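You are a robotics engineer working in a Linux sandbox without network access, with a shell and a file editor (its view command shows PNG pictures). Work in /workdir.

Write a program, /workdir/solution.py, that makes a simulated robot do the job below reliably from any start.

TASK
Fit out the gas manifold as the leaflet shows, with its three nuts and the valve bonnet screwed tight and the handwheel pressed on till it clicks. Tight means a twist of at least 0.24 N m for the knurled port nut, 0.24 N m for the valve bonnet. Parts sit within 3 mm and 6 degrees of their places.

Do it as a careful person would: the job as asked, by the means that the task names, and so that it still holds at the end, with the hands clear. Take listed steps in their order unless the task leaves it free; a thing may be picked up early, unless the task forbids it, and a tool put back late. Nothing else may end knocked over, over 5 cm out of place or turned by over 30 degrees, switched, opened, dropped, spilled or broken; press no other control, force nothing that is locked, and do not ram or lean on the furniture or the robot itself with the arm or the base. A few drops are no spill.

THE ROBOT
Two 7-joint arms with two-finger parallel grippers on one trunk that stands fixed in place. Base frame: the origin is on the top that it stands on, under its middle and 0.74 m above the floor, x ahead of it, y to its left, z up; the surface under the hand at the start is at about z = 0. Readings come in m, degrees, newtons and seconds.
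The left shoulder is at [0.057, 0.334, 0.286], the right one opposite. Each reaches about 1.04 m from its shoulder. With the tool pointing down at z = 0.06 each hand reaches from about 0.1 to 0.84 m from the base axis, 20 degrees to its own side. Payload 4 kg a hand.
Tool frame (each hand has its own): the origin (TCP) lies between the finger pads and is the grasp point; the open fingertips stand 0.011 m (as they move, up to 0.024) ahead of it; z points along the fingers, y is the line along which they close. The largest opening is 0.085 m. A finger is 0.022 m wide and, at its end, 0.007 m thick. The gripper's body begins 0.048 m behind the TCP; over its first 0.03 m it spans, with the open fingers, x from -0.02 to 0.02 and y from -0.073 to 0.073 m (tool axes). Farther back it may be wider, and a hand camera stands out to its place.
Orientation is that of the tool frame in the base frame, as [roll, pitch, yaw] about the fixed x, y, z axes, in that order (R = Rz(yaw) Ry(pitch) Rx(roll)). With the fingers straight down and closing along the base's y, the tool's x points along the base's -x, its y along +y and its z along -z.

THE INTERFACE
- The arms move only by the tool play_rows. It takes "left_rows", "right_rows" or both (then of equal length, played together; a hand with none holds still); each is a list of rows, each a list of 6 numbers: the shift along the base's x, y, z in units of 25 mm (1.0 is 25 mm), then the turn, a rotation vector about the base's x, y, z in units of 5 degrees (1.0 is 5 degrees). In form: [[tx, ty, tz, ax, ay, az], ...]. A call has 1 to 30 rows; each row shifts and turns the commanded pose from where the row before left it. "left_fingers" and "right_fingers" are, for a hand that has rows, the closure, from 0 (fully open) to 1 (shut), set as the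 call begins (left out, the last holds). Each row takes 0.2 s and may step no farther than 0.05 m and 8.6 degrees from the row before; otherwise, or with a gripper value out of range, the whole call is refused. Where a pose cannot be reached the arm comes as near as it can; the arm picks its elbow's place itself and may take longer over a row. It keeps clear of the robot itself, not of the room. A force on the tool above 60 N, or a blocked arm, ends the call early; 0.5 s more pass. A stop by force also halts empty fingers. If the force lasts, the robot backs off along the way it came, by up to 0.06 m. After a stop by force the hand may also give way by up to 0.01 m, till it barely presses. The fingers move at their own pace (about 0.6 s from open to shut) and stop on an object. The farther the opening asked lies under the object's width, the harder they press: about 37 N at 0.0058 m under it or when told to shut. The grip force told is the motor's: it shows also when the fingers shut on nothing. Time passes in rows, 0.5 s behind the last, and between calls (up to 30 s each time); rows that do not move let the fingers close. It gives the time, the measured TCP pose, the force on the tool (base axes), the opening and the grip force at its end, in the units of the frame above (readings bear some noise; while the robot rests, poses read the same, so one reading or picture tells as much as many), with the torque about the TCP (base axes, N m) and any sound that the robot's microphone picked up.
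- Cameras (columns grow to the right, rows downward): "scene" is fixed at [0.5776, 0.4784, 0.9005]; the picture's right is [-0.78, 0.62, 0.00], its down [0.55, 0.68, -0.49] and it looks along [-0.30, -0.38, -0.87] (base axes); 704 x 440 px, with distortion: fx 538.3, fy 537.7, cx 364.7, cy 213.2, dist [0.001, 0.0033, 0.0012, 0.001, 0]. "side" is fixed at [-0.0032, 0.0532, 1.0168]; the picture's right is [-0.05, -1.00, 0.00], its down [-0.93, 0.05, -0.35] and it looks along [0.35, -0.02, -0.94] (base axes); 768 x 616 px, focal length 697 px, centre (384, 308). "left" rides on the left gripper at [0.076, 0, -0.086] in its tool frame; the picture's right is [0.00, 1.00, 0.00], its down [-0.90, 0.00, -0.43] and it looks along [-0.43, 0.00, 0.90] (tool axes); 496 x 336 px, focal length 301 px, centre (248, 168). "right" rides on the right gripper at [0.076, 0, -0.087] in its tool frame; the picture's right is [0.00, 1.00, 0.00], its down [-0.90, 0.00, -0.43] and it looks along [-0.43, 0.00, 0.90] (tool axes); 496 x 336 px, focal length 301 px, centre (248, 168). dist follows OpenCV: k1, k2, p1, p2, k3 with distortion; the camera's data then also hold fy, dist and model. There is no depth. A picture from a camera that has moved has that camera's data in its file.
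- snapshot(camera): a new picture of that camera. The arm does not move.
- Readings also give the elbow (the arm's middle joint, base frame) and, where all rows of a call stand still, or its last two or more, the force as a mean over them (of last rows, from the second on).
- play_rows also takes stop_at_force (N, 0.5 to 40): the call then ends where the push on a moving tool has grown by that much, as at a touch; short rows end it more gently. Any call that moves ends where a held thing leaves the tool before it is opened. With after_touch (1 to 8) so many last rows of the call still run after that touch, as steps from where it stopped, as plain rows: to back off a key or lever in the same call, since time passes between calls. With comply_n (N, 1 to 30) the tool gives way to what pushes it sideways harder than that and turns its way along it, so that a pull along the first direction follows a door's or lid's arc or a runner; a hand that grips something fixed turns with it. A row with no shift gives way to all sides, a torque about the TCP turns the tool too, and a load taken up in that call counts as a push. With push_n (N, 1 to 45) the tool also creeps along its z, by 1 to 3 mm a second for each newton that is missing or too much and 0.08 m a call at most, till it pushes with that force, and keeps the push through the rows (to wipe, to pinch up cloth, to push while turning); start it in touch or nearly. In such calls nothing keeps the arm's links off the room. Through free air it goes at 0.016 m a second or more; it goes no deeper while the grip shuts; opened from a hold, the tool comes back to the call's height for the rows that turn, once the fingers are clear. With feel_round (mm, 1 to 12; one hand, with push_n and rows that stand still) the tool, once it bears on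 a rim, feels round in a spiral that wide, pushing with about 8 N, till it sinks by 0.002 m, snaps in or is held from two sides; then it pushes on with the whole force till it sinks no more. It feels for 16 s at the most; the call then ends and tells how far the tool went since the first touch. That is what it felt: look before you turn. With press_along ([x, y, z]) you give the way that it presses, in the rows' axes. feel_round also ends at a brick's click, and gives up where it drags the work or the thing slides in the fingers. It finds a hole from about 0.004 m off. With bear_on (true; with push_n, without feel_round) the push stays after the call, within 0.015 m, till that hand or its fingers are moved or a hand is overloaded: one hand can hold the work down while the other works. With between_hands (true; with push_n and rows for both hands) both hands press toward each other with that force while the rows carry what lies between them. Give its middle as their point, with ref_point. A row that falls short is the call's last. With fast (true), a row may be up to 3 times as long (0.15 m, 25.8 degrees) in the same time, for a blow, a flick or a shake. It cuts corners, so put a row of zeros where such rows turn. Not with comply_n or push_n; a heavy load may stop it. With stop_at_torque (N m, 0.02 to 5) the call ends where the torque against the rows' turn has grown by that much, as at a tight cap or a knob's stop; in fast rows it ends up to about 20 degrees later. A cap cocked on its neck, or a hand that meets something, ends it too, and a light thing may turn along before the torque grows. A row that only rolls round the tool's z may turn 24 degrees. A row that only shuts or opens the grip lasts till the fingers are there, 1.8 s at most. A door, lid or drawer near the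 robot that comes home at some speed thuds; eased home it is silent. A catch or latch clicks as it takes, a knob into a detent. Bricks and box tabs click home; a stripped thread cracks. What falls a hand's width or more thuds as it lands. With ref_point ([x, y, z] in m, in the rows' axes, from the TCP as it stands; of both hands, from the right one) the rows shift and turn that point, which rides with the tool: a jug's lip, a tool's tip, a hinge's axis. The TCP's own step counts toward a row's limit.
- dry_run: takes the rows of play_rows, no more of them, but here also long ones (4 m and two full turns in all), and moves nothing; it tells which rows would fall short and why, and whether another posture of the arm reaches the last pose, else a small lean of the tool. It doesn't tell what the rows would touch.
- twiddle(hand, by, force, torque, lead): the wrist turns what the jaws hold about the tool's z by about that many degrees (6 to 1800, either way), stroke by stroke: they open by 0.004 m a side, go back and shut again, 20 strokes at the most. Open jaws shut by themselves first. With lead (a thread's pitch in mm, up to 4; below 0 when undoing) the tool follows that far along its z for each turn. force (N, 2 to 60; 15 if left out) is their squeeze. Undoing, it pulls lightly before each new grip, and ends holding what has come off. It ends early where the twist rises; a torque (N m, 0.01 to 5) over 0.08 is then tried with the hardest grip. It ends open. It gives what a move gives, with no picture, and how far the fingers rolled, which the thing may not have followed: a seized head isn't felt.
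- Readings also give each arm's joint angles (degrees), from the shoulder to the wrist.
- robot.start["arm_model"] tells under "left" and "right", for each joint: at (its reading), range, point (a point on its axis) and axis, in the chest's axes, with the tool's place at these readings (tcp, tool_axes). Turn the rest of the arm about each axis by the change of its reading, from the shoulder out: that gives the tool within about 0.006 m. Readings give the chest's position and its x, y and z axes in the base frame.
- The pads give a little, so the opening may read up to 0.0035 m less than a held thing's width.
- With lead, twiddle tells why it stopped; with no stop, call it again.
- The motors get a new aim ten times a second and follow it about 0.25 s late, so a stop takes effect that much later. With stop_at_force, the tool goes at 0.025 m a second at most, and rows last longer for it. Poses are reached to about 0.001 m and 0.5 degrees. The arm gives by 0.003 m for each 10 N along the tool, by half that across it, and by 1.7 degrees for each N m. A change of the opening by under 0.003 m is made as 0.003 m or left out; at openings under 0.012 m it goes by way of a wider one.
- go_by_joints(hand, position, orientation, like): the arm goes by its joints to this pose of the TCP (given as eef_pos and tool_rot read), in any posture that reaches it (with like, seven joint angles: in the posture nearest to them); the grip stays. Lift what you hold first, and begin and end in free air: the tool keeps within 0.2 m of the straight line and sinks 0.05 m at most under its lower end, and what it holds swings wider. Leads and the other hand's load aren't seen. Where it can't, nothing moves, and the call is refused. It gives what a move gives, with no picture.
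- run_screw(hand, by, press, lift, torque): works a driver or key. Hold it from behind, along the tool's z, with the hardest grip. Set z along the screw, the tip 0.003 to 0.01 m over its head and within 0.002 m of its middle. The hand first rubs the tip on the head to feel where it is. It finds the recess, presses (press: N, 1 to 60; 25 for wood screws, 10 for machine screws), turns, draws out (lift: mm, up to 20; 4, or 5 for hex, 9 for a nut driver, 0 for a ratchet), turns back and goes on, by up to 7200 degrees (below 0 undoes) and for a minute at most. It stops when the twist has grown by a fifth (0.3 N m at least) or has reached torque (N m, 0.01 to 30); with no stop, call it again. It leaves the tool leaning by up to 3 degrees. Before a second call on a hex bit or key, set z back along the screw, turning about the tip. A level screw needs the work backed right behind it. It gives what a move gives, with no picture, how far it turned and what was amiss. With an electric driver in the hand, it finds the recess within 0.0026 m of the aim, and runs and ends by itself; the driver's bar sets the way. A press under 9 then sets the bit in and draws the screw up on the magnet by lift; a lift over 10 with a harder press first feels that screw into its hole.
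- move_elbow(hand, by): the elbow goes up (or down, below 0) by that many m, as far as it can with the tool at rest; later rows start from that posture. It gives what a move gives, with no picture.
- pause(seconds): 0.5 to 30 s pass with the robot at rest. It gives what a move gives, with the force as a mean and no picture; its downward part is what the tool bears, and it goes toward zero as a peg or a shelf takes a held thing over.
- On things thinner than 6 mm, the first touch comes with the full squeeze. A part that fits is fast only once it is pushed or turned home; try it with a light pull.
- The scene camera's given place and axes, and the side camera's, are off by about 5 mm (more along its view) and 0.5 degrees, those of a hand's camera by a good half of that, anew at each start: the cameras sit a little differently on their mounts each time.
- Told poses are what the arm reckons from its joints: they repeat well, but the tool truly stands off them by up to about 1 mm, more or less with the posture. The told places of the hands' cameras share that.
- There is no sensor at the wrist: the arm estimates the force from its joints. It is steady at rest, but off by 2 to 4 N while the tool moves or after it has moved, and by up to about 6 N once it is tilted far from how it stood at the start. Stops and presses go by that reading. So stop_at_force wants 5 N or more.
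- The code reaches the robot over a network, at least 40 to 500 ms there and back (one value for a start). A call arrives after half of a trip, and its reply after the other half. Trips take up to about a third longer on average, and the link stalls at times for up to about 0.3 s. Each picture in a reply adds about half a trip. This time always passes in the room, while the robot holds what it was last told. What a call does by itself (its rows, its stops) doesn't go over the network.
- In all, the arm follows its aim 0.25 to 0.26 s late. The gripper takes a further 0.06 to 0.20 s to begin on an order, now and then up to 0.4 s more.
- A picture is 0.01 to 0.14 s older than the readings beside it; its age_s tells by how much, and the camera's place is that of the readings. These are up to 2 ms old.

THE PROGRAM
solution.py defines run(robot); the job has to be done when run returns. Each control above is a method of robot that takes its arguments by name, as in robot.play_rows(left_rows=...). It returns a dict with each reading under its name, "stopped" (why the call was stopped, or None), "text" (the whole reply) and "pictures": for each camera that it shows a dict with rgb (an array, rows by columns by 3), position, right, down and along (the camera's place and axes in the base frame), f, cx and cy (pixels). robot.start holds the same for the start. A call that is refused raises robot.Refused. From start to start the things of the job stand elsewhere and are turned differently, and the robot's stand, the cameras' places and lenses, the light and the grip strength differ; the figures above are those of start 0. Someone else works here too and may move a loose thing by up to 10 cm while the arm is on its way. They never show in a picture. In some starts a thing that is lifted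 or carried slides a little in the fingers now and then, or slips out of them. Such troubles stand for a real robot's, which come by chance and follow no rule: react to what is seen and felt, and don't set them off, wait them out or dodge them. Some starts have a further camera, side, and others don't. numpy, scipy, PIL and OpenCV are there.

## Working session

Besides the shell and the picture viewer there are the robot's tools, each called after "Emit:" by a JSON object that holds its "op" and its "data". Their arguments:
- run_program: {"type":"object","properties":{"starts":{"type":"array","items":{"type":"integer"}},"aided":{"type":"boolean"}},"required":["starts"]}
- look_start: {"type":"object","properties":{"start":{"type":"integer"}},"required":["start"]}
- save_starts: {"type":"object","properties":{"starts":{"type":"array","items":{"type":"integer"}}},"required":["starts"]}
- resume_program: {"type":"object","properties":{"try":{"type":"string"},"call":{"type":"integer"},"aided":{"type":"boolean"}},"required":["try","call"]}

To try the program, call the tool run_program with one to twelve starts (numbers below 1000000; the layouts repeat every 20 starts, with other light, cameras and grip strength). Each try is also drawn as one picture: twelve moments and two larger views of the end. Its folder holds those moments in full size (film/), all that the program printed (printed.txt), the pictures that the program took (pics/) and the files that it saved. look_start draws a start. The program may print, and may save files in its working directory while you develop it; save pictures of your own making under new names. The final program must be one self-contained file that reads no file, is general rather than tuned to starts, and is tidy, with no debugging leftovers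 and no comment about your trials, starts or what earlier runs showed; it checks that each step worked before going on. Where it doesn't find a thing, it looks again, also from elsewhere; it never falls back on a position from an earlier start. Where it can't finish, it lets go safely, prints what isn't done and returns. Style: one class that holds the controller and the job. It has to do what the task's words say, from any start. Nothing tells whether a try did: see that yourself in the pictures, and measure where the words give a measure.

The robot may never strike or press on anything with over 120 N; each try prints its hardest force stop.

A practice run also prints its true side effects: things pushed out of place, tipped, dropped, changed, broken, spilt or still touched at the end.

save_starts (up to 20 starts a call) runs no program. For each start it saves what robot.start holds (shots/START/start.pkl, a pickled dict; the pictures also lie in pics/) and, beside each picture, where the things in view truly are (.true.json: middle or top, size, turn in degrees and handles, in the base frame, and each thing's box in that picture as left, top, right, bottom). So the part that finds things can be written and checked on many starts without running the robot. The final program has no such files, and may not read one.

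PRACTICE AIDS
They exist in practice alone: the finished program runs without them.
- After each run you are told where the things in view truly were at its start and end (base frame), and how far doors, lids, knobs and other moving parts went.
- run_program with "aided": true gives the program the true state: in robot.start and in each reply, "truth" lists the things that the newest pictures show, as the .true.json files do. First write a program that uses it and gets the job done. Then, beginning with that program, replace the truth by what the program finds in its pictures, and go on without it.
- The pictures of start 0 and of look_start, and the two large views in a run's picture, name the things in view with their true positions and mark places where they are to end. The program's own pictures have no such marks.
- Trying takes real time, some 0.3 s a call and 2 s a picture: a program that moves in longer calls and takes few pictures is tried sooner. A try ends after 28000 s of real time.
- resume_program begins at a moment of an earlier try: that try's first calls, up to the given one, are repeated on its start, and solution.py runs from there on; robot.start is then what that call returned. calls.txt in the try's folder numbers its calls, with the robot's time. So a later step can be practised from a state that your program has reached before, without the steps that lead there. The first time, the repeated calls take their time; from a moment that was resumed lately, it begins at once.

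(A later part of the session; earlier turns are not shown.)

```bash
cd /workdir; cat src/20_vision.py
```

```text
    # ------------------------------------------------------------------ pictures

    def snap(self, hand):
        """A hand camera's picture with its place corrected by the calibration."""
        picture = self.robot.snapshot(camera=hand)["pictures"][hand]
        told = np.array([picture[key] for key in ("right", "down", "along")], float)
        view = SimpleNamespace(
            hand=hand, told_place=np.array(picture["position"], float),
            told_axes=Rotation.from_matrix(told).as_matrix(), focal=picture["f"],
            middle=np.array([picture["cx"], picture["cy"]]) - 0.5,
            opening=self.opening(hand), raw=picture["rgb"].astype(np.float32))
        view.tcp, view.tool = self.position(hand), view.told_axes.T @ CAMERA_AXES
        self.apply_calibration(view)
        self.keep(view, picture)  # DEV
        return view

    def apply_calibration(self, view):
        mount = self.mount[view.hand]
        view.place = view.told_place + view.tool @ mount[:3]
        view.axes = view.told_axes @ Rotation.from_rotvec(view.tool @ mount[3:]).as_matrix().T
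        view.rgb = cv2.GaussianBlur(view.raw * self.white[view.hand], (0, 0), 0.6)
        view.tints = {}

    @staticmethod
    def project(view, points):
        local = (points - view.place) @ view.axes.T
        return view.middle + view.focal * local[..., :2] / np.maximum(local[..., 2:], 1e-3)

    @staticmethod
    def rays(view, pixels):
        flat = (np.asarray(pixels, float) - view.middle) / view.focal
        return np.concatenate([flat, np.ones_like(flat[..., :1])], axis=-1) @ view.axes

    def point_at_height(self, view, pixels, height):
        rays = self.rays(view, pixels)
        return view.place + rays * ((height - view.place[2]) / np.minimum(rays[..., 2:], -1e-3))

    def in_sight(self, view, points, margin=4, berth=0.0):
        """Which points lie in the picture and are not hidden by the fingers."""
        pixels = self.project(view, points)
        seen = ((pixels > margin) & (pixels < np.array(view.raw.shape[1::-1]) - margin)).all(-1)
        eye = (view.place - view.tcp) @ view.tool
        way = (points - view.place) @ view.tool
        for plane in (HALF_PAD + 0.001, 0.0, -HALF_PAD - 0.001):
            share = (plane - eye[0]) / np.minimum(way[..., 0], -1e-9)
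            out = np.abs(eye[1] + share * way[..., 1]) - view.opening / 2
            back = tip_reach(view.opening) + 0.001 + berth - (eye[2] + share * way[..., 2])
            seen &= ~((share < 1) & (back > 0) & (out > 0.0008 - berth)
                      & (out < 0.011 + berth + 0.8 * back))
        return seen

    @staticmethod
    def tint(view, colour):
        """How much each pixel looks like a colour, from 0 to 1."""
        if colour not in view.tints:
            red, green, blue = np.moveaxis(np.log(view.rgb + 8), -1, 0)
            grey = (red + green + blue) / 3
            light = grey - np.median(grey)
            plain = 0.25 - np.abs(red - green) - np.abs(blue - green)
            evidence = {
                "brass": lambda: np.minimum(green - blue - 0.3, 2 * (red - green + 0.05)),
                "copper": lambda: np.minimum(red - green - 0.3, green - blue - 0.1),
                "red": lambda: np.minimum(red - green - 0.38, 0.35 - np.abs(green - blue)),
                "blue": lambda: np.minimum(blue - red - 0.35, 2 * (blue - green - 0.12)),
                "green": lambda: np.minimum(green - red - 0.35, 2 * (green - blue - 0.08)),
                "white": lambda: np.minimum(grey - cv2.medianBlur(
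                    (40 * grey).astype(np.uint8), 71) / 40 - 0.1, plain),
                "black": lambda: np.minimum(-light - 0.45, plain + 0.1),
            }[colour]()
            view.tints[colour] = np.clip(0.5 + 3 * evidence, 0, 1).astype(np.float32)
        return view.tints[colour]

    # ------------------------------------------------------------------ fitting models to edges

    @staticmethod
    def contour(thing, eye):
        """Points on the edges of a thing seen from eye: place, tangent, outward, on its outline."""
        form, axis = thing.shape, thing.axis
        first, second = cross_axes(axis)
        toward = unit((eye - thing.centre) - axis * ((eye - thing.centre) @ axis))
        groups = []
        for index, (radius, height) in enumerate(form.section):
            if radius == 0:
                continue
            before, after = form.normals[index - 1], form.normals[index]
            angles = np.linspace(0, 2 * np.pi, int(20 + 2000 * radius), endpoint=False)[:, None]
            out = np.cos(angles) * first + np.sin(angles) * second
            points = thing.centre + radius * out + height * axis
            facing = [dot(r * out + z * axis, eye - points) > 0 for r, z in (before, after)]
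            rim = facing[0] != facing[1]
            keep = rim | (facing[0] & (index in form.creases))
            if before[0] * after[1] > before[1] * after[0] and index not in form.unseen:
                normals = (before[0] + after[0]) * out + (before[1] + after[1]) * axis
                groups.append((points[keep], np.cross(axis, out[keep]), normals[keep], rim[keep]))
            heights = np.arange(height + 0.0015, form.section[(index + 1) % len(form.section), 1]
                                - 0.001, 0.002)[:, None]
            lean = radius / max((eye - thing.centre) @ toward, radius)
            if after[0] > 0.99 and lean < 0.5 and index + 1 not in form.unseen:
                for side in (1, -1):
                    out = lean * toward + side * np.sqrt(1 - lean ** 2) * np.cross(axis, toward)
                    ones = np.ones_like(heights)
                    groups.append((thing.centre + radius * out + heights * axis, ones * axis,
                                   ones * out, ones[:, 0] > 0))
        points, tangents, normals, rim = (np.concatenate(column) for column in zip(*groups))
        line = unit(eye - points)[:, None] * np.geomspace(0.001, 0.08, 40)[:, None]
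        seen = ~inside(thing, points[:, None] + line).any(1)
        rim &= ~inside(thing, points[:, None] - line).any(1)
        return points[seen], tangents[seen], normals[seen], rim[seen]

    def edges(self, view, thing, span, blockers=()):
        """Edge strength across each contour point, and how its pixel moves with the point."""
        points, tangents, normals, outline = self.contour(thing, view.place)
        seen = self.in_sight(view, points)
        for blocker in blockers:
            line = np.linspace(0.01, 0.7, 90)[:, None] * (view.place - points)[:, None]
            seen &= ~inside(blocker, points[:, None] + line).any(1)
        points, tangents, normals, outline = (a[seen] for a in (points, tangents, normals, outline))
        offsets = np.arange(-span, span + 0.01, EDGE_STEP)
        if len(points) == 0:
            return SimpleNamespace(points=points, slope=points, offsets=offsets,
                                   strength=np.zeros((0, len(offsets))))
        pixels = self.project(view, points)
        along = unit(self.project(view, points + 1e-4 * tangents) - pixels)
        across = along[:, ::-1] * (1, -1)
        outward = self.project(view, points + 1e-4 * normals) - pixels
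        across *= np.where((across * outward).sum(1) < 0, -1, 1)[:, None]
        slope = np.stack([((self.project(view, points + 1e-5 * step) - pixels) * across).sum(1)
                          for step in np.eye(3)], axis=1) / 1e-5

        def sample(image, shift, aside=0.0):
            lines = (pixels + aside * along)[:, None] + (offsets + shift)[:, None] * across[:, None]
            return cv2.remap(image, lines.astype(np.float32), None, cv2.INTER_LINEAR,
                             borderMode=cv2.BORDER_REPLICATE)

        step = sum(sample(view.rgb, 0.75, aside) - sample(view.rgb, -0.75, aside)
                   for aside in (-1.0, 0.0, 1.0)) / 3
        contrast = np.linalg.norm(step, axis=2) / (sample(view.rgb, 0).mean(2) + 60)
        strength = contrast ** 2 / (contrast ** 2 + 0.1 ** 2) + 0.1 * np.minimum(contrast, 1)
        if thing.shape.colour not in (None, "white"):  # white in shade is like the board
            tint = self.tint(view, thing.shape.colour)
            inner, outer = sample(tint, -1.75), sample(tint, 1.75)
            strength *= np.where(outline[:, None], 0.25 + 0.75 * np.clip(inner - outer, 0, 1),
                                 0.4 + 0.4 * np.maximum(inner, outer))
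        return SimpleNamespace(points=points, slope=slope, offsets=offsets, strength=strength)

    @staticmethod
    def nearest_edges(edges, reach):
        """For each contour point: the pixels to the likeliest edge, and that edge's strength."""
        strength, offsets = edges.strength, edges.offsets
        left, middle, right = strength[:, :-2], strength[:, 1:-1], strength[:, 2:]
        merit = middle * ((middle >= left) & (middle > right)) \
            * np.exp(-0.5 * (offsets[1:-1] / reach) ** 2)
        best = (np.arange(len(merit)), merit.argmax(1))
        bend = np.minimum(left[best] - 2 * middle[best] + right[best], -1e-9)
        fine = np.clip(0.5 * (left[best] - right[best]) / bend, -0.5, 0.5)
        return offsets[1:-1][best[1]] + EDGE_STEP * fine, merit[best]

    def best_shift(self, views, things, shifts, blockers=()):
        """Of the given shifts of the things, the one that lays them best on the edges."""
        nearest = min(np.linalg.norm(view.place - things[0].centre) for view in views)
        span = np.ceil(1.3 * np.abs(shifts).max() * views[0].focal / nearest) + 2
        found = [self.edges(view, thing, span, blockers) for view in views for thing in things]
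        strength = np.concatenate([edges.strength for edges in found])
        if len(strength) < 12:
            return np.zeros(3), 0.0
        slope = np.concatenate([edges.slope for edges in found])
        columns = np.clip(np.round((slope @ shifts.T + span) / EDGE_STEP), 0, strength.shape[1] - 1)
        scores = np.take_along_axis(strength, columns.astype(int), axis=1).mean(0)
        return shifts[scores.argmax()], scores.max()

    def refine(self, views, thing, spread, tilt_spread, blockers=(), axes=np.eye(3)):
        """Fit a thing to the edges near it.

        The spreads tell how far it may have shifted along each of the axes and turned about them.
        """
        fitted = body(thing.kind, thing.centre, thing.axis, thing.stand)
        prior = np.zeros((5, 5))
        prior[:3, :3] = axes / np.square(spread) @ axes.T
        for reach in (2.5, 2.0, 1.5, 1.5, 1.0, 1.0):
            found = [self.edges(view, fitted, 5, blockers) for view in views]
            points = np.concatenate([edges.points for edges in found])
            if len(points) < 12:
                fitted.score = 0.0
                return fitted
            slope = np.concatenate([edges.slope for edges in found])
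            miss, weight = np.hstack([self.nearest_edges(edges, reach) for edges in found])
            tips = np.array(cross_axes(fitted.axis))
            prior[3:, 3:] = tips @ axes / np.square(np.radians(tilt_spread)) @ (tips @ axes).T
            design = np.hstack([slope, np.cross(points - fitted.centre, slope) @ tips.T])
            gone = np.r_[fitted.centre - thing.centre, tips @ np.cross(thing.axis, fitted.axis)]
            weighted = design.T * weight / EDGE_NOISE ** 2
            step = np.linalg.solve(weighted @ design + prior, weighted @ miss - prior @ gone)
            fitted.centre = fitted.centre + step[:3]
            fitted.axis = unit(fitted.axis + np.cross(step[3:] @ tips, fitted.axis))
            fitted.score = weight.mean()
        return fitted

    def relocate(self, views, thing, reach, blockers=(), tilt_spread=0.01):
        """Fit a thing that may have shifted sideways by up to reach."""
        shift = self.best_shift(views, [thing], grid(reach, 0.0005), blockers)[0]
        moved = body(thing.kind, thing.centre + shift, thing.axis, thing.stand)
        return self.refine(views, moved, (0.002, 0.002, 0.0001), tilt_spread, blockers)

    def resolve(self, views, kind, rough):
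        """The pose of a part that stands, lies or leans near a rough place."""
        form = SHAPES[kind]
        floors = np.unique([self.floor_height(point) for point in rough + grid(0.03, 0.03)])
        shifts = grid(0.006 + 0.6 * form.radius, 0.001, floors - floors[0])
        turn, tilts, places = 18, range(18, 91 if kind in EITHER_WAY_UP else 181, 18), [rough]
        if kind in TUBES.values():
            turn, tilts, places = 6, (78, 90), rough + grid(0.03, 0.015)

        def guess(place, tilt, heading):
            thing = body(kind, np.r_[place[:2], floors[0] + resting_height(form, tilt)],
                         about(UP, heading) @ about((0, 1, 0), tilt) @ UP)
            shift, thing.score = self.best_shift(views, [thing], shifts)
            thing.centre += shift
            return thing

        upright = [guess(place, 0, 0) for place in places]
        tilted = [guess(rough, tilt, heading) for tilt in tilts for heading in np.linspace(
            0, 360, max(round(360 / turn * np.sin(np.radians(tilt))), 1), endpoint=False)]
        fits = [self.refine(views, self.refine(views, thing, 0.003, 15), 0.002, 6)
                for things, count in ((upright, 2), (tilted, 6))
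                for thing in sorted(things, key=lambda thing: -thing.score)[:count]]
        for fit in fits:
            fit.score *= self.room(rim_points(fit), self.loose).min() > -0.004
        self.log("  resolve", kind, [(round(float(tilt_of(f.axis))), round(float(f.score), 2)) for f in fits])  # DEV
        best = max(fits, key=lambda fit: fit.score + 0.03 * (tilt_of(fit.axis) < 8))
        if kind in EITHER_WAY_UP and best.axis[2] < 0:
            best.axis = -best.axis
        standing = floors + resting_height(form, 0)
        height = standing[np.abs(standing - best.centre[2]).argmin()]
        if best.score and tilt_of(best.axis) < 8 and abs(height - best.centre[2]) < 0.003:
            return self.relocate(views, body(kind, np.r_[best.centre[:2], height]), 0.002)
        return best

    def adjust(self, views):
        """Fit the manifold's place and the camera's mounting to views of the four ports."""
        hand = views[0].hand
        prior = np.diag(1 / np.array([0.004] * 3 + [0.006] * 3 + [0.05, 0.05, 0.00005, 0.1]) ** 2)
        far = grid(0.021, 0.0007, np.arange(-5, 6) * 0.003)
        near = grid(0.005, 0.0005, (-0.002, 0, 0.002))
        rounds = [(far, 1), (far, 1), (near, 1)] + [(None, reach) for reach in (2, 1.5, 1, 1, 1)]
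        for shifts, reach in rounds:
            ports = [self.port(name) for name in PORTS]
            designs, misses, weights = [], [], []
            for view in views:
                if shifts is not None:
                    shift = self.best_shift([view], ports, shifts @ view.axes)[0]
                for port in ports:
                    edges = self.edges(view, port, 4)
                    miss, weight = self.nearest_edges(edges, reach)
                    if shifts is not None:
                        miss, weight = edges.slope @ shift, np.full(len(miss), 0.05)
                    designs.append(np.hstack([
                        -edges.slope @ view.tool,
                        -np.cross(edges.points - view.place, edges.slope) @ view.tool, edges.slope,
                        np.cross(edges.points - self.kit_origin, edges.slope)[:, 2:]]))
                    misses.append(miss)
                    weights.append(weight)
            design, miss, weight = (np.concatenate(a) for a in (designs, misses, weights))
            gone = np.r_[self.mount[hand], 0, 0, self.kit_origin[2], 0]
            weighted = design.T * weight / EDGE_NOISE ** 2
            step = np.linalg.solve(weighted @ design + prior, weighted @ miss - prior @ gone)
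            self.mount[hand] = self.mount[hand] + step[:6]
            self.kit_origin = self.kit_origin + step[6:9]
            self.kit_yaw += np.degrees(step[9])
            for view in views:
                self.apply_calibration(view)
        return weight.mean()
```

```bash
cd /workdir; cat src/30_find.py
```

```text
    # ------------------------------------------------------------------ finding the manifold

    def look(self, hand, target, distance, slant=0.0, earlier=(), angles=None):
        """A picture of target from about slant off the vertical and unlike the earlier ones."""
        if angles is None:
            angles = combinations(range(0, 360, 15), (-15, 0, 15, 30, 45))
        choices = np.array([(*angle, *place) for angle in angles for place in PICTURE_PLACES])
        rays = unit(np.c_[choices[:, 2:], np.ones(len(choices))] @ CAMERA_AXES)
        poses = poses_placing(CAMERA_PLACE + distance * rays, target, choices[:, :2])
        ways = -dot(tool_axes(poses), rays[:, None])
        cost = self.effort(hand, poses) + np.abs(tilt_of(ways) - slant) / 8 + np.abs(choices[:, 2])
        for view in earlier:
            alike = np.degrees(np.arccos(np.clip(ways @ unit(view.place - target), -1, 1)))
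            cost += np.maximum(32 - alike, 0) / 5
        lines = target + ways[:, None] * np.linspace(0.04, distance, 16)[:, None]
        there = [thing for name in PORTS for thing in self.stack(name)] + self.loose
        there = [thing for thing in there if apart(thing.centre, target) < 0.03]
        cost += 4 * (self.room(lines, there).min(axis=1) < 0.008)
        order = [index for index in cost.argsort() if tilt_of(ways[index]) < 55]
        for batch in np.array_split(order, max(len(order) // 100, 1)):
            gaps = self.leeway(hand, poses[batch], self.opening(hand))
            for index in batch[gaps > 0.015][:4]:
                if self.travel(hand, poses[index]):
                    return self.snap(hand)
        raise RuntimeError(f"the {hand} camera cannot get a view of {target.round(3)}")

    @staticmethod
    def patches(mask):
        """The smallest rectangles round the patches of a mask: (middle, longer side) in pixels."""
        closed = cv2.morphologyEx(mask.astype(np.uint8), cv2.MORPH_CLOSE, np.ones((3, 3)))
        outlines = cv2.findContours(closed, cv2.RETR_EXTERNAL, cv2.CHAIN_APPROX_SIMPLE)[0]
        boxes = [cv2.minAreaRect(outline) for outline in outlines if cv2.contourArea(outline) > 25]
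        return [(np.array(middle), max(sides) + 1) for middle, sides, _ in boxes]

    def colours_at(self, view, image, points):
        pixels = self.project(view, points).astype(np.float32)
        return cv2.remap(image, pixels[None], None, cv2.INTER_LINEAR)[0]

    def likeness(self, views, kind, points):
        """How much the points that show have the colour of a kind of part, from 0 to 1."""
        tints = [self.colours_at(view, self.tint(view, SHAPES[kind].colour), points)[
            self.in_sight(view, points)] for view in views]
        return np.concatenate(tints + [[0.0]]).mean()

    def spot_manifold(self, view):
        """Place the kit's frame by the brass vent, the blue plate and the row of ports."""
        def set_frame(vent, yaw):
            self.kit_origin = vent * (1, 1, 0) - about(UP, yaw) @ (0, PORTS["VENT"], 0)
            self.kit_yaw = yaw

        plate = combinations((-0.055, -0.035, 0.03, 0.04), np.linspace(-0.155, 0.155, 32), (0.02,))
        guesses = []
        for pixel, _ in self.patches(self.tint(view, "brass") > 0.6):
            vent = self.point_at_height(view, pixel, PORT_TOP - 0.008)
            blue = []
            for yaw in range(-180, 180):
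                set_frame(vent, yaw)
                blue.append(self.colours_at(view, self.tint(view, "blue"),
                                            self.kit_point(plate)).mean())
            guesses.append((max(blue), vent, np.argmax(blue) - 180))
        best = (GOOD_SCORE, None, 0.0)
        for _, vent, yaw in sorted(guesses, key=lambda guess: -guess[0])[:3]:
            for turn in np.arange(-7, 7.1, 0.7):
                set_frame(vent, yaw + turn)
                ports = [self.port(name) for name in PORTS]
                shift, score = self.best_shift([view], ports, grid(0.016, 0.0008))
                if score > best[0]:
                    best = (score, self.kit_origin + shift, self.kit_yaw)
        self.log("manifold", best, [(g[0].round(2), g[2]) for g in guesses])  # DEV
        _, self.kit_origin, self.kit_yaw = best
        return self.kit_origin is not None

    def find_manifold(self):
        for x, y in itertools.product((0.36, 0.30, 0.42), (-0.03, 0.15, -0.2)):
            hand = "left" if y > -0.1 else "right"
            self.use(hand)
            if (self.travel(hand, np.array([x, y, 0.25, 0.0, 0.0]))
                    and self.spot_manifold(self.snap(hand))):
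                return
        raise RuntimeError("the manifold was not found")

    def calibrate(self, hand):
        """Learn how a camera sits on its mount and what colour it gives the grey board."""
        self.use(hand)
        views = []
        for heading, pitch, slant, along in CALIBRATION_VIEWS:
            target = self.kit_point((0, SIDE[hand] * along, PORT_TOP))
            angles = combinations(self.kit_yaw + SIDE[hand] * heading + np.array((0, -15, 15)),
                                  (pitch,))
            with contextlib.suppress(RuntimeError):
                views.append(self.look(hand, target, 0.2, slant, (), angles))
        self.log("calibration views", len(views))  # DEV
        if len(views) < 3:
            raise RuntimeError(f"the {hand} camera could not be calibrated")
        board = self.kit_point(combinations((-0.1, -0.08, 0.08), np.linspace(-0.2, 0.2, 21),
                                            (BOARD[1][2],)))
        greys = [self.colours_at(view, view.raw, board)[self.in_sight(view, board)]
                 for view in views]
        grey = np.median(np.concatenate(greys), axis=0)
        self.white[hand] = grey.mean() / grey
        for view in views:
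            self.apply_calibration(view)
        score = self.adjust(views)
        self.log("calibrated", hand, self.mount[hand][:3] * 1000, np.degrees(self.mount[hand][3:]), self.kit_origin, self.kit_yaw, score, grey)  # DEV
        if score < GOOD_SCORE:
            raise RuntimeError(f"the {hand} camera does not show the ports clearly")
        return self.kit_origin, self.kit_yaw

    # ------------------------------------------------------------------ finding the parts

    def open_floor(self, view):
        """Masks of the work area in a picture: all that shows, less the plate, less the label."""
        rows, columns = view.raw.shape[:2]
        pixels = np.stack(np.meshgrid(np.arange(1.5, columns, 4), np.arange(1.5, rows, 4)), axis=-1)
        ends = self.point_at_height(view, pixels, 0.029)
        lines = np.linspace(ends, ends + 0.55 * (view.place - ends), 20, axis=2)
        lying = [thing for thing in self.loose if thing.stand is None]
        shown = ((self.room(lines, lying).min(axis=-1) > 0.005)
                 & self.in_sight(view, ends, 0, 0.006)
                 & (box_distance(self.kit_coordinates(ends), WORK_AREA) < 0)
                 & (apart(ends, view.place) < 1.3 * view.place[2]))
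        on_plate, on_board = (self.kit_coordinates(self.point_at_height(view, pixels, height))
                              for height in (0.02, 0.01))
        plain = shown & (np.min([box_distance(on_plate, PLATE), box_distance(on_board, PLATE),
                                 box_distance(on_board, LEAFLET)], axis=0) > 0.003)
        masks = (shown, plain, plain & (box_distance(on_board, LABEL) > 0.004))
        return [cv2.resize(np.uint8(mask), (columns, rows), interpolation=cv2.INTER_NEAREST) > 0
                for mask in masks]

    def steel_spots(self, view, plain):
        """Pixels round which sharp colourless edges run in all directions, with their strength."""
        light = np.log(view.rgb.mean(axis=2) + 40)
        slope = (cv2.Sobel(light, -1, 1, 0) + 1j * cv2.Sobel(light, -1, 0, 1)) / 4
        pixel_size = (view.place[2] - 0.02) / view.focal
        coloured = np.max([self.tint(view, colour) for colour in ("brass", "red", "blue", "green")],
                          axis=0) > 0.6
        masked = cv2.dilate((coloured | ~plain).astype(np.uint8),
                            np.ones((2 * int(0.005 / pixel_size) + 1,) * 2))
        sharp, turn = np.where(masked, 0, np.maximum(np.abs(slope) - 0.07, 0)), 2 * np.angle(slope)
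        sigma = 0.011 / pixel_size
        total, *straight = (sigma * cv2.GaussianBlur(sharp * share, (0, 0), sigma)
                            for share in (1, np.cos(turn), np.sin(turn)))
        density = total - np.hypot(*straight)
        peaks = (density == cv2.dilate(density, np.ones((int(4 * sigma),) * 2))) & (density > 0.35)
        spots = np.argwhere(peaks)
        self.log("  steel", [(self.point_at_height(view, s[::-1], 0.03)[:2].round(3).tolist(), round(float(density[tuple(s)]), 2)) for s in spots])  # DEV
        return [(spot[::-1], density[tuple(spot)]) for spot in spots]

    def sightings(self, view, kinds):
        """Rough bodies for what in a picture might be loose parts of these kinds."""
        shown, plain, not_blue = self.open_floor(view)
        found = []
        for kind in kinds:
            form = SHAPES[kind]
            length = form.top - form.foot
            diagonal = np.hypot(2 * form.radius, length)
            if form.colour is None:
                spots = [(pixel, None, score) for pixel, score in self.steel_spots(view, plain)]
            else:
                ground = {"blue": not_blue, "white": not_blue}.get(form.colour, shown)
                mask = ((self.tint(view, form.colour) > 0.6) & ground).astype(np.uint8)
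                if form.colour in ("black", "white"):  # thin strips are edges in light or shade
                    thin = round(1.3 * form.radius * view.focal / view.place[2])
                    mask = cv2.morphologyEx(mask, cv2.MORPH_OPEN, cv2.getStructuringElement(
                        cv2.MORPH_ELLIPSE, (thin, thin)))
                spots = [(pixel, size, 1.0) for pixel, size in self.patches(mask)]
            for pixel, size, strength in spots:
                place = self.point_at_height(view, pixel, 0.01 + min(length / 2, 0.02))
                if size is not None:
                    size *= (place - view.place) @ view.axes[2] / view.focal
                    if not 1.7 * form.radius < size < 1.2 * diagonal + 0.003:
                        continue
                found.append(body(kind, place))
                found[-1].score = strength
        return found, shown

    def take_stock(self, view, kinds):
        """Bring the list of loose parts up to date with a picture.

        Gives what was sighted in it and the mask of what it shows.
        """
        sighted, shown = self.sightings(view, kinds)
        core = cv2.erode(shown.astype(np.float32), np.ones((25, 25)), borderValue=0)
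        fresh = sighted
        for thing in self.loose:
            again = [new for new in sighted
                     if new.kind == thing.kind and apart(new.centre, thing.centre) < 0.025]
            fresh = [new for new in fresh if not any(new is old for old in again)]
            if again:
                thing.score, thing.missed = max(thing.score, again[0].score), 0
            elif thing.kind in kinds and thing.stand is None:
                thing.missed += self.colours_at(view, core, thing.centre[None])[0] > 0.5
        self.loose = [thing for thing in self.loose if thing.missed < 2] + fresh
        nuts = sorted(self.known("nut"), key=lambda nut: -nut.score)
        spare_nuts = nuts[sum(kind == "nut" for kind, _ in self.to_do()):]
        for thing in spare_nuts + self.known("ferrule"):
            on_bonnet = any(apart(bonnet.centre, thing.centre) < 0.023
                            for bonnet in self.known("bonnet"))
            if on_bonnet or (thing.kind == "nut" and thing.score < 0.8):
                self.forget(thing)
        return sighted, shown

    def known(self, kind):
        return [thing for thing in self.loose if thing.kind == kind]

    def forget(self, *things):
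        self.loose = [other for other in self.loose if not any(other is thing for thing in things)]

    def survey(self, kinds, start, distance, slant, until=None):
        """Look over the work area, outward from start, till all is seen or until() holds."""
        low, high = WORK_AREA
        cells = self.kit_point(combinations(np.arange(low[0] + 0.02, high[0], 0.025),
                                            np.arange(low[1] + 0.02, high[1], 0.025), (0.03,)))
        cells = cells[self.room(cells, self.loose) > 0.0075]
        while len(cells):
            first = cells[apart(cells, start).argmin()]
            target = cells[apart(cells, first) < 0.16].mean(axis=0)
            hand = self.hands_for(target)[0]
            self.use(hand)
            seen = apart(cells, first) < 0.03
            try:
                view = self.look(hand, target, distance, slant)
            except RuntimeError:
                self.log("survey view skipped", target)  # DEV
                cells = cells[~seen]
                continue
            shown = self.take_stock(view, kinds)[1].astype(np.float32)
            shown[:20], shown[-20:], shown[:, :20], shown[:, -20:] = 0, 0, 0, 0
            cells = cells[~seen & (self.colours_at(view, shown, cells) < 0.5)]
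            self.log("survey", hand, target, len(cells), [(t.kind, t.centre[:2].round(3).tolist()) for t in self.loose if t.stand is None])  # DEV
            if until is not None and until():
                return

    def read_stores(self):
        """See which pegs carry a ring and which tube stands in which hole of the rack."""
        places = self.kit_point(PEGS + RACK_HOLES)
        hand = self.hands_for(places.mean(axis=0))[0]
        self.use(hand)
        self.loose = [thing for thing in self.loose if thing.stand is None]
        stored = [body("ring", place, stand=body("peg", place)) for place in places[:3]]
        stored += [body("blanking rod", place, stand=body("rack hole", place))
                   for place in places[3:]]
        self.loose += stored
        views = []
        for target in (places[1], places[4]):
            views.append(self.look(hand, target, 0.22, 20, views))
        for thing in stored:
            if thing.kind == "ring":
                kinds, offsets = ["ring"], 0.8 * (rim_points(thing)[:8] - thing.centre)
            else:
                kinds, offsets = TUBES.values(), np.outer(np.linspace(-0.01, 0.03, 9), UP)
            likeness = {kind: self.likeness(views, kind, thing.centre + offsets) for kind in kinds}
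            self.log("stored", thing.centre, likeness)  # DEV
            self.forget(thing)
            kind = max(likeness, key=likeness.get)
            if likeness[kind] > 0.3:
                self.loose.append(body(kind, thing.centre, stand=thing.stand))

    def inspect(self, thing):
        """Measure a loose part from close by; None if it is not there."""
        hand = self.hands_for(thing.centre)[0]
        self.use(hand)
        self.set_fingers(hand, FULL_OPENING)
        if thing.stand is not None:
            views = [self.look(hand, thing.centre + thing.shape.top * UP / 2, 0.19, 15)]
            found = self.relocate(views, thing, 0.003, [thing.stand])
        else:
            views, places = [], []
            for slant in (0, 28, 28):
                views.append(self.look(hand, thing.centre, 0.19, slant, views))
                sighted = self.take_stock(views[-1], {thing.kind, *SCATTERED})[0]
                places += [new.centre for new in sighted
                           if new.kind == thing.kind and apart(new.centre, thing.centre) < 0.025]
                if places:
                    thing.centre = np.median(places, axis=0)
                elif slant:
                    self.log("inspect: nothing at", thing.kind, thing.centre)  # DEV
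                    self.forget(thing)
                    return None
            found = self.resolve(views, thing.kind, thing.centre)
            if found.kind in EITHER_WAY_UP and tilt_of(found.axis) > 75:
                local = self.kit_coordinates(found.centre)
                off_board = about(UP, self.kit_yaw) @ (local - np.clip(local, *BOARD)) * (1, 1, 0)
                found.axis *= np.copysign(1, found.axis @ (thing.axis + 100 * off_board))
        self.log("inspected", found.kind, found.centre, tilt_of(found.axis), found.axis, found.score, self.check(found))  # DEV
        self.forget(thing)
        needed = GOOD_SCORE if thing.stand is None else FAIR_SCORE
        if found.score < needed + 0.15 * (found.shape.colour == "white"):  # white takes any edge
            return None
        self.forget(*(other for other in self.loose  # other sightings of the same thing
                      if body_distance(other.centre, found) < 0.7 * other.shape.radius
                      or other.kind == found.kind in TUBES.values()))
        self.loose.append(found)
        return found

    def locate(self, kind, near):
        """Find and measure a loose part of a kind, the nearest to a point first."""
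        def inspect_known():
            for _ in range(4):
                if self.known(kind) and not found:
                    nearest = min(self.known(kind), key=lambda thing: apart(thing.centre, near))
                    self.last_seen[kind] = nearest.centre
                    try:
                        found.extend(filter(None, [self.inspect(nearest)]))
                    finally:
                        self.forget(nearest)
            return bool(found)

        found = []
        if not inspect_known() and kind not in SCATTERED:
            self.read_stores()
        if not inspect_known():
            views = SEARCH_VIEWS[self.searches[kind] % len(SEARCH_VIEWS)]
            self.searches[kind] += 1
            self.survey([kind], self.last_seen.get(kind, near), *views, inspect_known)
        if not found:
            raise RuntimeError(f"no loose {kind} was found")
        self.searches[kind] = 0
        return found[0]
```

```bash
cd /workdir; cat src/40_handle.py
```

```text
    # ------------------------------------------------------------------ picking up

    def check_hold(self, hand, shows=True):
        """Raise if the part that a hand should hold has left its fingers."""
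        held = self.held[hand]
        if held is not None and (abs(self.opening(hand) - held.width) > 0.003 or not shows):
            self.held[hand] = None
            self.last_seen[held.kind] = self.position(hand)
            self.log("LOST", held.kind, self.position(hand), self.opening(hand))  # DEV
            raise RuntimeError(f"the {held.kind} is not in the fingers")

    @staticmethod
    def in_tool(thing, place, axes, width):
        """A thing as it is held by fingers that are width apart."""
        held = body(thing.kind, (thing.centre - place) @ axes, thing.axis @ axes)
        held.width = width
        return held

    @staticmethod
    def upright_pitch(held):
        """The tool's pitch at which a held part stands upright."""
        return np.degrees(np.arctan2(held.axis[0], -held.axis[2]))

    @staticmethod
    def headings_across(thing):
        """The headings at which the fingers close at right angles to a thing's axis."""
        facing = np.degrees(np.arctan2(thing.axis[1], thing.axis[0]))
        return np.arange(0, 360, 10) if tilt_of(thing.axis) < 1 else facing + np.array([0, 180])

    @staticmethod
    def in_base(held, place, axes):
        return body(held.kind, place + axes @ held.centre, axes @ held.axis)

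    def grasp_options(self, hand, thing, point, choices, width):
        """Grasp poses and their costs, which are infinite where a grasp is blocked or too slight.

        A choice is a heading, a pitch, and how far the point lies off the pads' middle line and
        behind the fingertips.
        """
        tip = tip_reach(width)
        poses = poses_placing(np.c_[choices[:, 2], 0 * choices[:, 2], tip - choices[:, 3]], point,
                              choices[:, :2])
        slope = np.radians(choices[:, 1])
        poses[:, 2] = np.maximum(poses[:, 2], self.floor_height(thing.centre) + 0.0002
                                 + tip * np.cos(slope) + HALF_PAD * np.abs(np.sin(slope)))
        barrel = thing.centre + thing.shape.barrel[:, None] * thing.axis
        local = (barrel - poses[:, None, :3]) @ tool_axes(poses)
        depths = np.minimum(tip - local[..., 2], HALF_PAD - 0.0005 - np.abs(local[..., 0]))
        gripped = 0.0005 * (depths > 0.0005).sum(axis=1)
        usable = np.flatnonzero(gripped >= min(0.004, 0.0003 * len(barrel)))
        for way, opening, gap in ((poses, width, 0.0), (poses, width + NARROW, 0.0),
                                  (backed_off(poses), width + NARROW, 0.003)):
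            usable = usable[self.leeway(hand, way[usable], opening, [thing]) > gap]
        spare = self.leeway(hand, shifted(poses[usable], 0.007 * UP), width + 0.02, [thing])
        costs = np.full(len(poses), np.inf)
        lacks = (0.008 - spare, 0.008 - gripped[usable], 3 * (0.004 - depths[usable].max(axis=1)))
        costs[usable] = (400 * np.maximum(lacks, 0).sum(axis=0) + 100 * np.abs(choices[usable, 2])
                         + np.abs(choices[usable, 1]) / 40)
        failed = sum((apart(poses, pose) < 0.02) & (np.abs(wrap(poses[:, 3] - pose[3])) < 25)
                     & (np.abs(poses[:, 4] - pose[4]) < 12) for pose in self.failed_grasps)
        return poses, costs + np.where(failed > 1, np.inf, 8 * failed)

    def slide_gaps(self, hand, thing, pose, held, slides):
        """The least clearance of a part that is slid by each of the shifts and then lifted.

        It is -1 where the arm itself would touch something.
        """
        shares = np.linspace(0.2, 1, 5)[:, None, None]
        shifts = np.concatenate([shares * slides + 0.002 * UP, slides + shares * LIFT * UP])
        poses = shifted(np.tile(pose, (*shifts.shape[:2], 1)), shifts).reshape(-1, 5)
        gaps = self.clearance(hand, poses, held.width, held, [thing], READY[OTHER[hand]])
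        gaps[self.leeway(hand, poses, held.width, [thing]) < 0] = -1
        return gaps.reshape(len(shifts), -1).min(axis=0)

    def way_out(self, hand, thing, grasp, held):
        """The poses that lift a grasped part, after drawing it out from under what is over it."""
        slides = np.r_[np.zeros((1, 3)), star(0.015, 0.03, 0.045)]
        if thing.stand is not None or self.slide_gaps(hand, thing, grasp, held, slides[:1])[0] > 0:
            return [shifted(grasp, LIFT * UP)]
        gaps = np.minimum(self.slide_gaps(hand, thing, grasp, held, slides), 0.002)
        slide = slides[(gaps - 0.02 * np.linalg.norm(slides, axis=1)).argmax()]
        self.log("  way out", slide, gaps[0], gaps.max())  # DEV
        return [shifted(grasp, slide + height * UP) for height in (0.001, LIFT)]

    def can_carry(self, hand, thing, grasp, held, goals):
        """Whether there is a way to a grasp on a thing, and from it to one of the goals."""
        away, near = READY[OTHER[hand]], backed_off(grasp)
        lifted = self.way_out(hand, thing, grasp, held)[-1]
        return (len(goals) > 0
                and self.route(hand, self.aim[hand], near, held.width + NARROW, None, (), away)
                and any(self.route(hand, lifted, goal, held.width, held, [thing], away)
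                        for goal in goals))

    def seating_poses(self, hand, held, port):
        """The poses at all headings that hold a part upright on its port, with their clearances."""
        angles = combinations(range(0, 360, 15), [self.upright_pitch(held)])
        place = np.r_[self.port(port).centre[:2], held.shape.rest]
        poses = poses_placing(held.centre, place, angles)
        return poses, np.minimum(self.leeway(hand, poses, held.width) + 0.001,
                                 self.leeway(hand, poses, held.width + 0.012, self.stack(port)))

    def fitting_grasp(self, thing, port, steepest):
        """A hand and pose that take a part so that it can go straight on its port, or None."""
        form, width = thing.shape, 2 * thing.shape.radius
        point = thing.centre + form.pinch * thing.axis
        choices = combinations(self.headings_across(thing), range(-steepest, steepest + 1, 5),
                               (0.0, -0.006, 0.006) if steepest > 20 else (0.0,),
                               (0.0, -0.0015, -0.003, -0.0045))
        options = []
        for rank, hand in enumerate(self.hands_for(thing.centre)):
            poses, costs = self.grasp_options(hand, thing, point, choices, width)
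            axes = thing.axis @ tool_axes(poses)
            after = np.abs(np.degrees(np.arctan2(axes[:, 0], -axes[:, 2])))
            costs += (self.effort(hand, poses) + rank - 1000 * choices[:, 3]
                      + (after + np.abs(choices[:, 1])) / 4)
            costs[after > steepest + 1] = np.inf
            options += [(costs[index], hand, poses[index]) for index in costs.argsort()[:20]
                        if np.isfinite(costs[index])]
        for _, hand, pose in sorted(options, key=lambda option: option[0]):
            held = self.in_tool(thing, pose[:3], tool_axes(pose), width)
            seated, gaps = self.seating_poses(hand, held, port)
            above = shifted(seated[gaps > 0], (0.06 - form.foot) * UP)
            if len(above) > 2 and self.can_carry(hand, thing, pose, held, above[::len(above) // 3]):
                self.log("grasp", hand, pose, self.upright_pitch(held), _)  # DEV
                return hand, pose
        return None

    def pick(self, hand, thing, pose, width):
        """Grasp a part at a pose, after a last look at it, and lift it clear."""
        self.use(hand)
        soft = thing.kind == "ring" and thing.stand is None  # only its peg keeps a ring round
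        back = -BACK_OFF * tool_axes(pose)[:, 2]
        gaps = self.leeway(hand, np.array([pose, backed_off(pose)]), width + WIDE, [thing])
        slack = NARROW if soft or gaps[0] < 0 or gaps[1] < 0.003 else WIDE
        self.set_fingers(hand, width + slack)
        if not self.travel(hand, shifted(pose, back)):
            raise RuntimeError(f"there is no way to the {thing.kind}")
        view = self.snap(hand)
        again = self.relocate([view], thing, 0.003, [thing.stand] if thing.stand else [])
        self.log("  last look", again.centre - thing.centre, again.score, view.tcp - self.aim[hand][:3])  # DEV
        self.last_seen[thing.kind] = thing.centre
        if again.score < 0.42 * thing.score:
            raise RuntimeError(f"the {thing.kind} is no longer where it was seen")
        self.take_up_pose(hand)
        pose = np.r_[pose[:3] + again.centre - thing.centre, self.aim[hand][3], pose[4]]
        self.go(hand, shifted(pose, back * 0.8))
        self.play(hand, [pose], step=0.004, stop_at_force=8.0)
        if np.linalg.norm(self.aim[hand][:3] - pose[:3]) > 0.003:
            self.failed_grasps.append(pose)
            self.go(hand, shifted(pose, back))
            raise RuntimeError(f"the fingers met something on the way to the {thing.kind}")
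        if thing.kind == "ring":
            self.line_up(hand, pose[:3])
        if soft and self.touch_down(hand, 0.003, 6.0, 0.001):
            self.go(hand, shifted(self.aim[hand], 0.001 * UP))
        self.set_fingers(hand, width - (0.0045 if soft else 0.006))
        self.log("  gripped", self.opening(hand), self.position(hand) - pose[:3], self.reading[hand + "_grip_force"])  # DEV
        if not -0.003 - 0.004 * soft < self.opening(hand) - width < 0.003:
            self.failed_grasps.append(pose)
            self.set_fingers(hand, max(self.opening(hand), width) + slack)
            self.go(hand, shifted(pose, back))
            raise RuntimeError(f"the fingers missed the {thing.kind}")
        held = self.held[hand] = self.in_tool(again, self.position(hand), tool_axes(pose),
                                              self.opening(hand))
        held.centre[1] = 0.0
        self.forget(thing)
        self.go(hand, *self.way_out(hand, thing, pose, held), step=0.012)
        self.check_hold(hand)
        if soft:
            self.measure_held(hand, self.snap(hand))
        self.log("  lifted", held.centre, self.check_held(hand))  # DEV

    def measure_held(self, hand, view):
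        """See how the part sits in the fingers now; gives its body in the base frame."""
        self.check_hold(hand)
        held = self.held[hand]
        expected = self.in_base(held, view.tcp, view.tool)
        if held.kind == "ring" and held.width < 2 * held.shape.radius - 0.002:  # it is squashed
            points = expected.centre + grid(0.008, 0.001)
            green = self.colours_at(view, self.tint(view, "green"), points)
            self.log("  green", (green > 0.6).mean(), self.check_held(hand))  # DEV
            self.check_hold(hand, (green > 0.6).mean() > 0.03)
            return expected
        pivot = expected.centre + (held.shape.pinch + held.shape.top) / 2 * expected.axis
        fits = []
        for swing, slide in SLIPS:
            turn = about(view.tool[:, 1], swing)
            guess = body(held.kind, pivot + turn @ (expected.centre - pivot), turn @ expected.axis)
            slides = np.outer(np.arange(-slide, slide + 0.1, 0.5) / 1000, view.tool[:, 2])
            guess.centre += self.best_shift([view], [guess], slides)[0]
            fits.append(self.refine([view], guess, (0.0005, 0.0005, 0.002),
                                    (0.3, 6.0 if swing else 1.0, 0.3), (), view.tool))
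        found = max(fits, key=lambda fit: fit.score + 0.1 * (fit is fits[0]))
        if found.score < FAIR_SCORE:
            found = expected
        seen = self.in_tool(found, view.tcp, view.tool, held.width)
        self.log("  held", seen.centre, seen.axis, "was", held.centre, [round(float(f.score), 2) for f in fits], self.check_held(hand))  # DEV
        held.centre, held.axis = seen.centre, seen.axis
        return found

    # ------------------------------------------------------------------ setting down

    def free_spots(self, hand, near, without):
        """Bare places on the board where a hand can pick from straight above, nearest first."""
        spots = self.kit_point(combinations(np.arange(-0.16, 0.081, 0.04),
                                            np.arange(-0.32, 0.321, 0.04), (BOARD[1][2],)))
        angles = np.tile((90.0 * SIDE[hand], 0.0), (len(spots), 1))
        above = poses_placing((0, 0, 0.03), spots, angles)
        round_about = spots[:, None] + grid(0.04, 0.02, (0.008,))
        spots = spots[(self.room(round_about, without).min(axis=1) > 0.0075)
                      & (self.leeway(hand, above, 0.06, without) > 0.005)]
        return spots[apart(spots, near).argsort()]

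    def resting_poses(self, hand, held, pitch, spots, without=()):
        """Clear poses with this pitch that hold a part over one of the spots, the best first."""
        choices = combinations(range(len(spots)), range(0, 360, 20))
        level = np.r_[0, 0, 0, 0, pitch]
        axes, fingers = tool_axes(level), tool_balls(held.width)
        height = max(resting_height(held.shape, tilt_of(axes @ held.axis)),
                     ((held.centre - fingers[:, :3]) @ axes[2] + fingers[:, 3]).max())
        places = spots[choices[:, 0].astype(int)] + (height + 0.001) * UP
        angles = np.c_[choices[:, 1], np.full(len(choices), pitch)]
        poses = poses_placing(held.centre, places, angles)
        poses = poses[self.leeway(hand, poses, held.width, without) > 0.0005]
        for way in (backed_off, lambda poses: shifted(poses, 0.03 * UP)):
            poses = poses[self.leeway(hand, way(poses), held.width + WIDE, without) > 0.012]
        cost = self.effort(hand, poses)
        if len(poses) and tilt_of(axes @ held.axis) > 45:
            cost -= 4 * self.ways_to_raise(poses[:, :3] + tool_axes(poses) @ held.centre,
                                           tool_axes(poses) @ held.axis, without)
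        return shifted(poses[cost.argsort()], 0.025 * UP)

    def ways_to_raise(self, centres, axes, without):
        """For each way that a part might lie: how many steep grasps could reach it from its top."""
        facing = np.degrees(np.arctan2(axes[:, 1], axes[:, 0]))
        count = 0
        for hand, (turn, pitch) in itertools.product(SIDE, ((0, 50), (180, -35))):
            angles = np.c_[facing + turn, np.full(len(axes), pitch)]
            poses = poses_placing((0, 0, 0.035), centres, angles)
            count += np.minimum(self.leeway(hand, poses, 0.04, without),
                                self.leeway(hand, backed_off(poses), 0.04, without)) > 0.005
        return count

    def set_down(self, hand, pitches):
        """Put the held part on a free spot of the board, with the tool at one of the pitches."""
        held = self.held[hand]
        spots = self.free_spots(hand, self.aim[hand][:3], ())
        if not any(self.travel(hand, pose) for pitch in pitches for some in (spots[:8], spots[8:])
                   for pose in self.resting_poses(hand, held, pitch, some)[:24:4]):
            raise RuntimeError(f"there is no place to put the {held.kind} down")
        seen = self.measure_held(hand, self.snap(hand))
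        underside = seen.centre[2] - resting_height(held.shape, tilt_of(seen.axis))
        lowest = min(underside, self.lowest(hand))
        self.touch_down(hand, lowest - self.floor_height(seen.centre) - 0.0003)
        left = self.let_go(hand)
        if left.kind in TUBES.values() and tilt_of(left.axis) < 5:
            place = np.r_[left.centre[:2], BOARD[1][2] + resting_height(left.shape, 0)]
            left = body(left.kind, place, stand=body("bare spot", place))
        self.loose.append(left)

    def empty_hands(self):
        """Put down whatever is held: standing if that can be done, or else lying."""
        for hand, held in self.held.items():
            if held is not None:
                self.check_hold(hand)
                pitches = self.upright_pitch(held) + np.array([0, 90, -90, 180, -180])
                self.set_down(hand, [*pitches[np.abs(pitches) < 61], 0])

    def lowest(self, hand):
        centres, radii = arm_balls(hand, self.aim[hand][None], self.opening(hand))
        return (centres[0, :, 2] - radii).min()

    def let_go(self, hand):
        """Open the fingers and draw them away; gives the body of the part as it was left."""
        self.check_hold(hand)
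        pose, held = self.aim[hand], self.held[hand]
        left = self.in_base(held, pose[:3], tool_axes(pose))
        left.score = 1.0
        self.held[hand] = None
        self.last_seen[held.kind] = left.centre
        self.set_fingers(hand, held.width + 0.012)
        self.go(hand, backed_off(pose), step=0.012)
        return left

    def turning_plans(self, hand, thing):
        """Ways to grasp a part and set it down again, standing or lying, each with its cost."""
        form, tilt = thing.shape, tilt_of(thing.axis)
        steady = min(0.6 * np.degrees(np.arctan2(form.radius, -form.foot)), 25)
        across = self.headings_across(thing)
        grips = [(across, 2 * form.radius, form.barrel.mean())]
        if thing.kind in TUBES.values() and tilt > 1:
            grips += [(across, 2 * form.radius, along) for along in (-0.025, 0.025)]
        if abs(tilt - 90) < 8 and thing.kind != "bonnet":
            grips.append((across + 90, form.top - form.foot, form.barrel.mean()))
        off_middle = (-0.006, 0.0, 0.006) if tilt < 1 else np.linspace(-0.009, 0.009, 7)
        spots_on_pad = combinations(off_middle, np.linspace(-0.005, 0.007, 7))
        for headings, width, along in grips:
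            choices = np.array([(*angles, *spot) for angles in combinations(headings, PITCHES)
                                for spot in spots_on_pad])
            poses, costs = self.grasp_options(hand, thing, thing.centre + along * thing.axis,
                                              choices, width)
            axes = tool_axes(poses)
            centres = ((thing.centre - poses[:, None, :3]) @ axes)[:, 0]
            for pitch in PITCHES:
                up = tool_axes(np.r_[0, 0, 0, 0, pitch])[2]
                after = np.degrees(np.arccos(np.clip(thing.axis @ axes @ up, -1, 1)))
                corner = tip_reach(width) * up[2] - HALF_PAD * abs(up[0])
                drop = np.maximum(centres @ up - resting_height(form, after) - corner + 0.001, 0)
                stands = (after < steady) & (thing.kind not in TUBES.values())
                total = costs + 700 * drop + abs(pitch) / 40 + np.select(
                    [drop > 0.003, stands, np.abs(after - 90) < 6, after > 170],
                    [np.inf, 2 * after / steady, 20, 30], np.inf)
                best = total.reshape(-1, len(spots_on_pad)).argmin(axis=1)
                for index in best + len(spots_on_pad) * np.arange(len(best)):
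                    if np.isfinite(total[index]):
                        yield SimpleNamespace(cost=total[index], hand=hand, pose=poses[index],
                                              width=width, pitch=pitch, stands=stands[index])

    def turning_plan(self, thing):
        """The best way to take a part to a free spot, standing if possible, or None."""
        hands = self.hands_for(thing.centre)
        spots = {hand: self.free_spots(hand, thing.centre, [thing])[::3] for hand in hands}
        plans = sorted((plan for hand in hands for plan in self.turning_plans(hand, thing)),
                       key=lambda plan: plan.cost + 1.5 * hands.index(plan.hand))
        for stands in (True, False):
            for plan in [plan for plan in plans if plan.stands == stands][:30]:
                held = self.in_tool(thing, plan.pose[:3], tool_axes(plan.pose), plan.width)
                goals = self.resting_poses(plan.hand, held, plan.pitch, spots[plan.hand], [thing])
                if self.can_carry(plan.hand, thing, plan.pose, held, goals[:12:4]):
                    self.log("turning plan", vars(plan), held.centre)  # DEV
                    return plan
        return None

    def drag_clear(self, thing):
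        """Draw a part to where it has more room, with the shut fingertips pressing on its top."""
        points, slides = rim_points(thing), star(0.03, 0.05)
        heights = points @ (UP - thing.axis * thing.axis[2] * (abs(thing.axis[2]) < 0.7))
        points = points[heights > heights.max() - 0.0006]
        choices = combinations(range(len(points)), range(0, 360, 15), range(-30, 31, 10))
        lowest_edge = np.outer(np.sign(choices[:, 2]), (-HALF_PAD, 0, 0)) + tip_reach(0.0) * UP
        poses = poses_placing(lowest_edge, points[choices[:, 0].astype(int)], choices[:, 1:])
        ends = (thing.centre + slides)[:, None] + grid(0.015, 0.015, (0.03, 0.05))
        roominess = np.minimum(self.room(ends, [thing]).min(axis=1), 0.03)
        for hand in self.hands_for(thing.centre):
            spare = np.minimum(self.leeway(hand, shifted(poses, 0.005 * UP), 0.0, [thing]), 0.008)
            spare[self.leeway(hand, poses, 0.0, [thing]) < 0.001] = -1
            cost = (self.effort(hand, poses) + np.abs(choices[:, 2]) / 5 - 1000 * spare
                    + 100 * apart(poses, thing.centre))
            for pose in poses[[index for index in cost.argsort()[:30] if spare[index] > 0]]:
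                held = self.in_tool(thing, pose[:3], tool_axes(pose), 0.0)
                gaps = np.minimum(self.slide_gaps(hand, thing, pose, held, slides), 0.001)
                slide = slides[(10 * gaps + roominess - 0.1 * apart(slides, 0 * UP)).argmax()]
                self.use(hand)
                self.set_fingers(hand, 0.0)
                if gaps.max() > -1 and self.travel(hand, shifted(pose, 0.02 * UP)):
                    self.log("drag", hand, pose, slide, gaps.max(), spare.max())  # DEV
                    self.touch_down(hand, 0.024, 6.0, 0.002)
                    pressing = shifted(self.aim[hand], -0.001 * UP)
                    self.play(hand, [pressing, shifted(pressing, slide)], 0.004, stop_at_force=15.0)
                    self.log("  dragged", self.position(hand) - pose[:3], self.reading[hand + "_wrist_force"])  # DEV
                    thing.centre = thing.centre + (self.position(hand) - pose[:3]) * (0.8, 0.8, 0)
                    self.go(hand, shifted(self.aim[hand], LIFT * UP), step=0.012)
                    return
        raise RuntimeError(f"no grasp was found for the {thing.kind}")

    def fetch(self, kind, port):
        """Get a part of a kind into a hand so that it can be held upright; gives that hand."""
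        near = self.port(port).centre
        for _ in range(5):
            thing = self.locate(kind, near)
            grasp = self.fitting_grasp(thing, port, 20)
            plan = None if grasp else self.turning_plan(thing)
            if not grasp and not (plan and plan.stands):
                grasp = self.fitting_grasp(thing, port, 55)
            if grasp:
                self.pick(grasp[0], thing, grasp[1], 2 * thing.shape.radius)
                return grasp[0]
            if plan:
                self.pick(plan.hand, thing, plan.pose, plan.width)
                self.set_down(plan.hand, [plan.pitch])
            else:
                self.drag_clear(thing)
            near = self.last_seen[kind]
        raise RuntimeError(f"the {kind} could not be stood upright")
```

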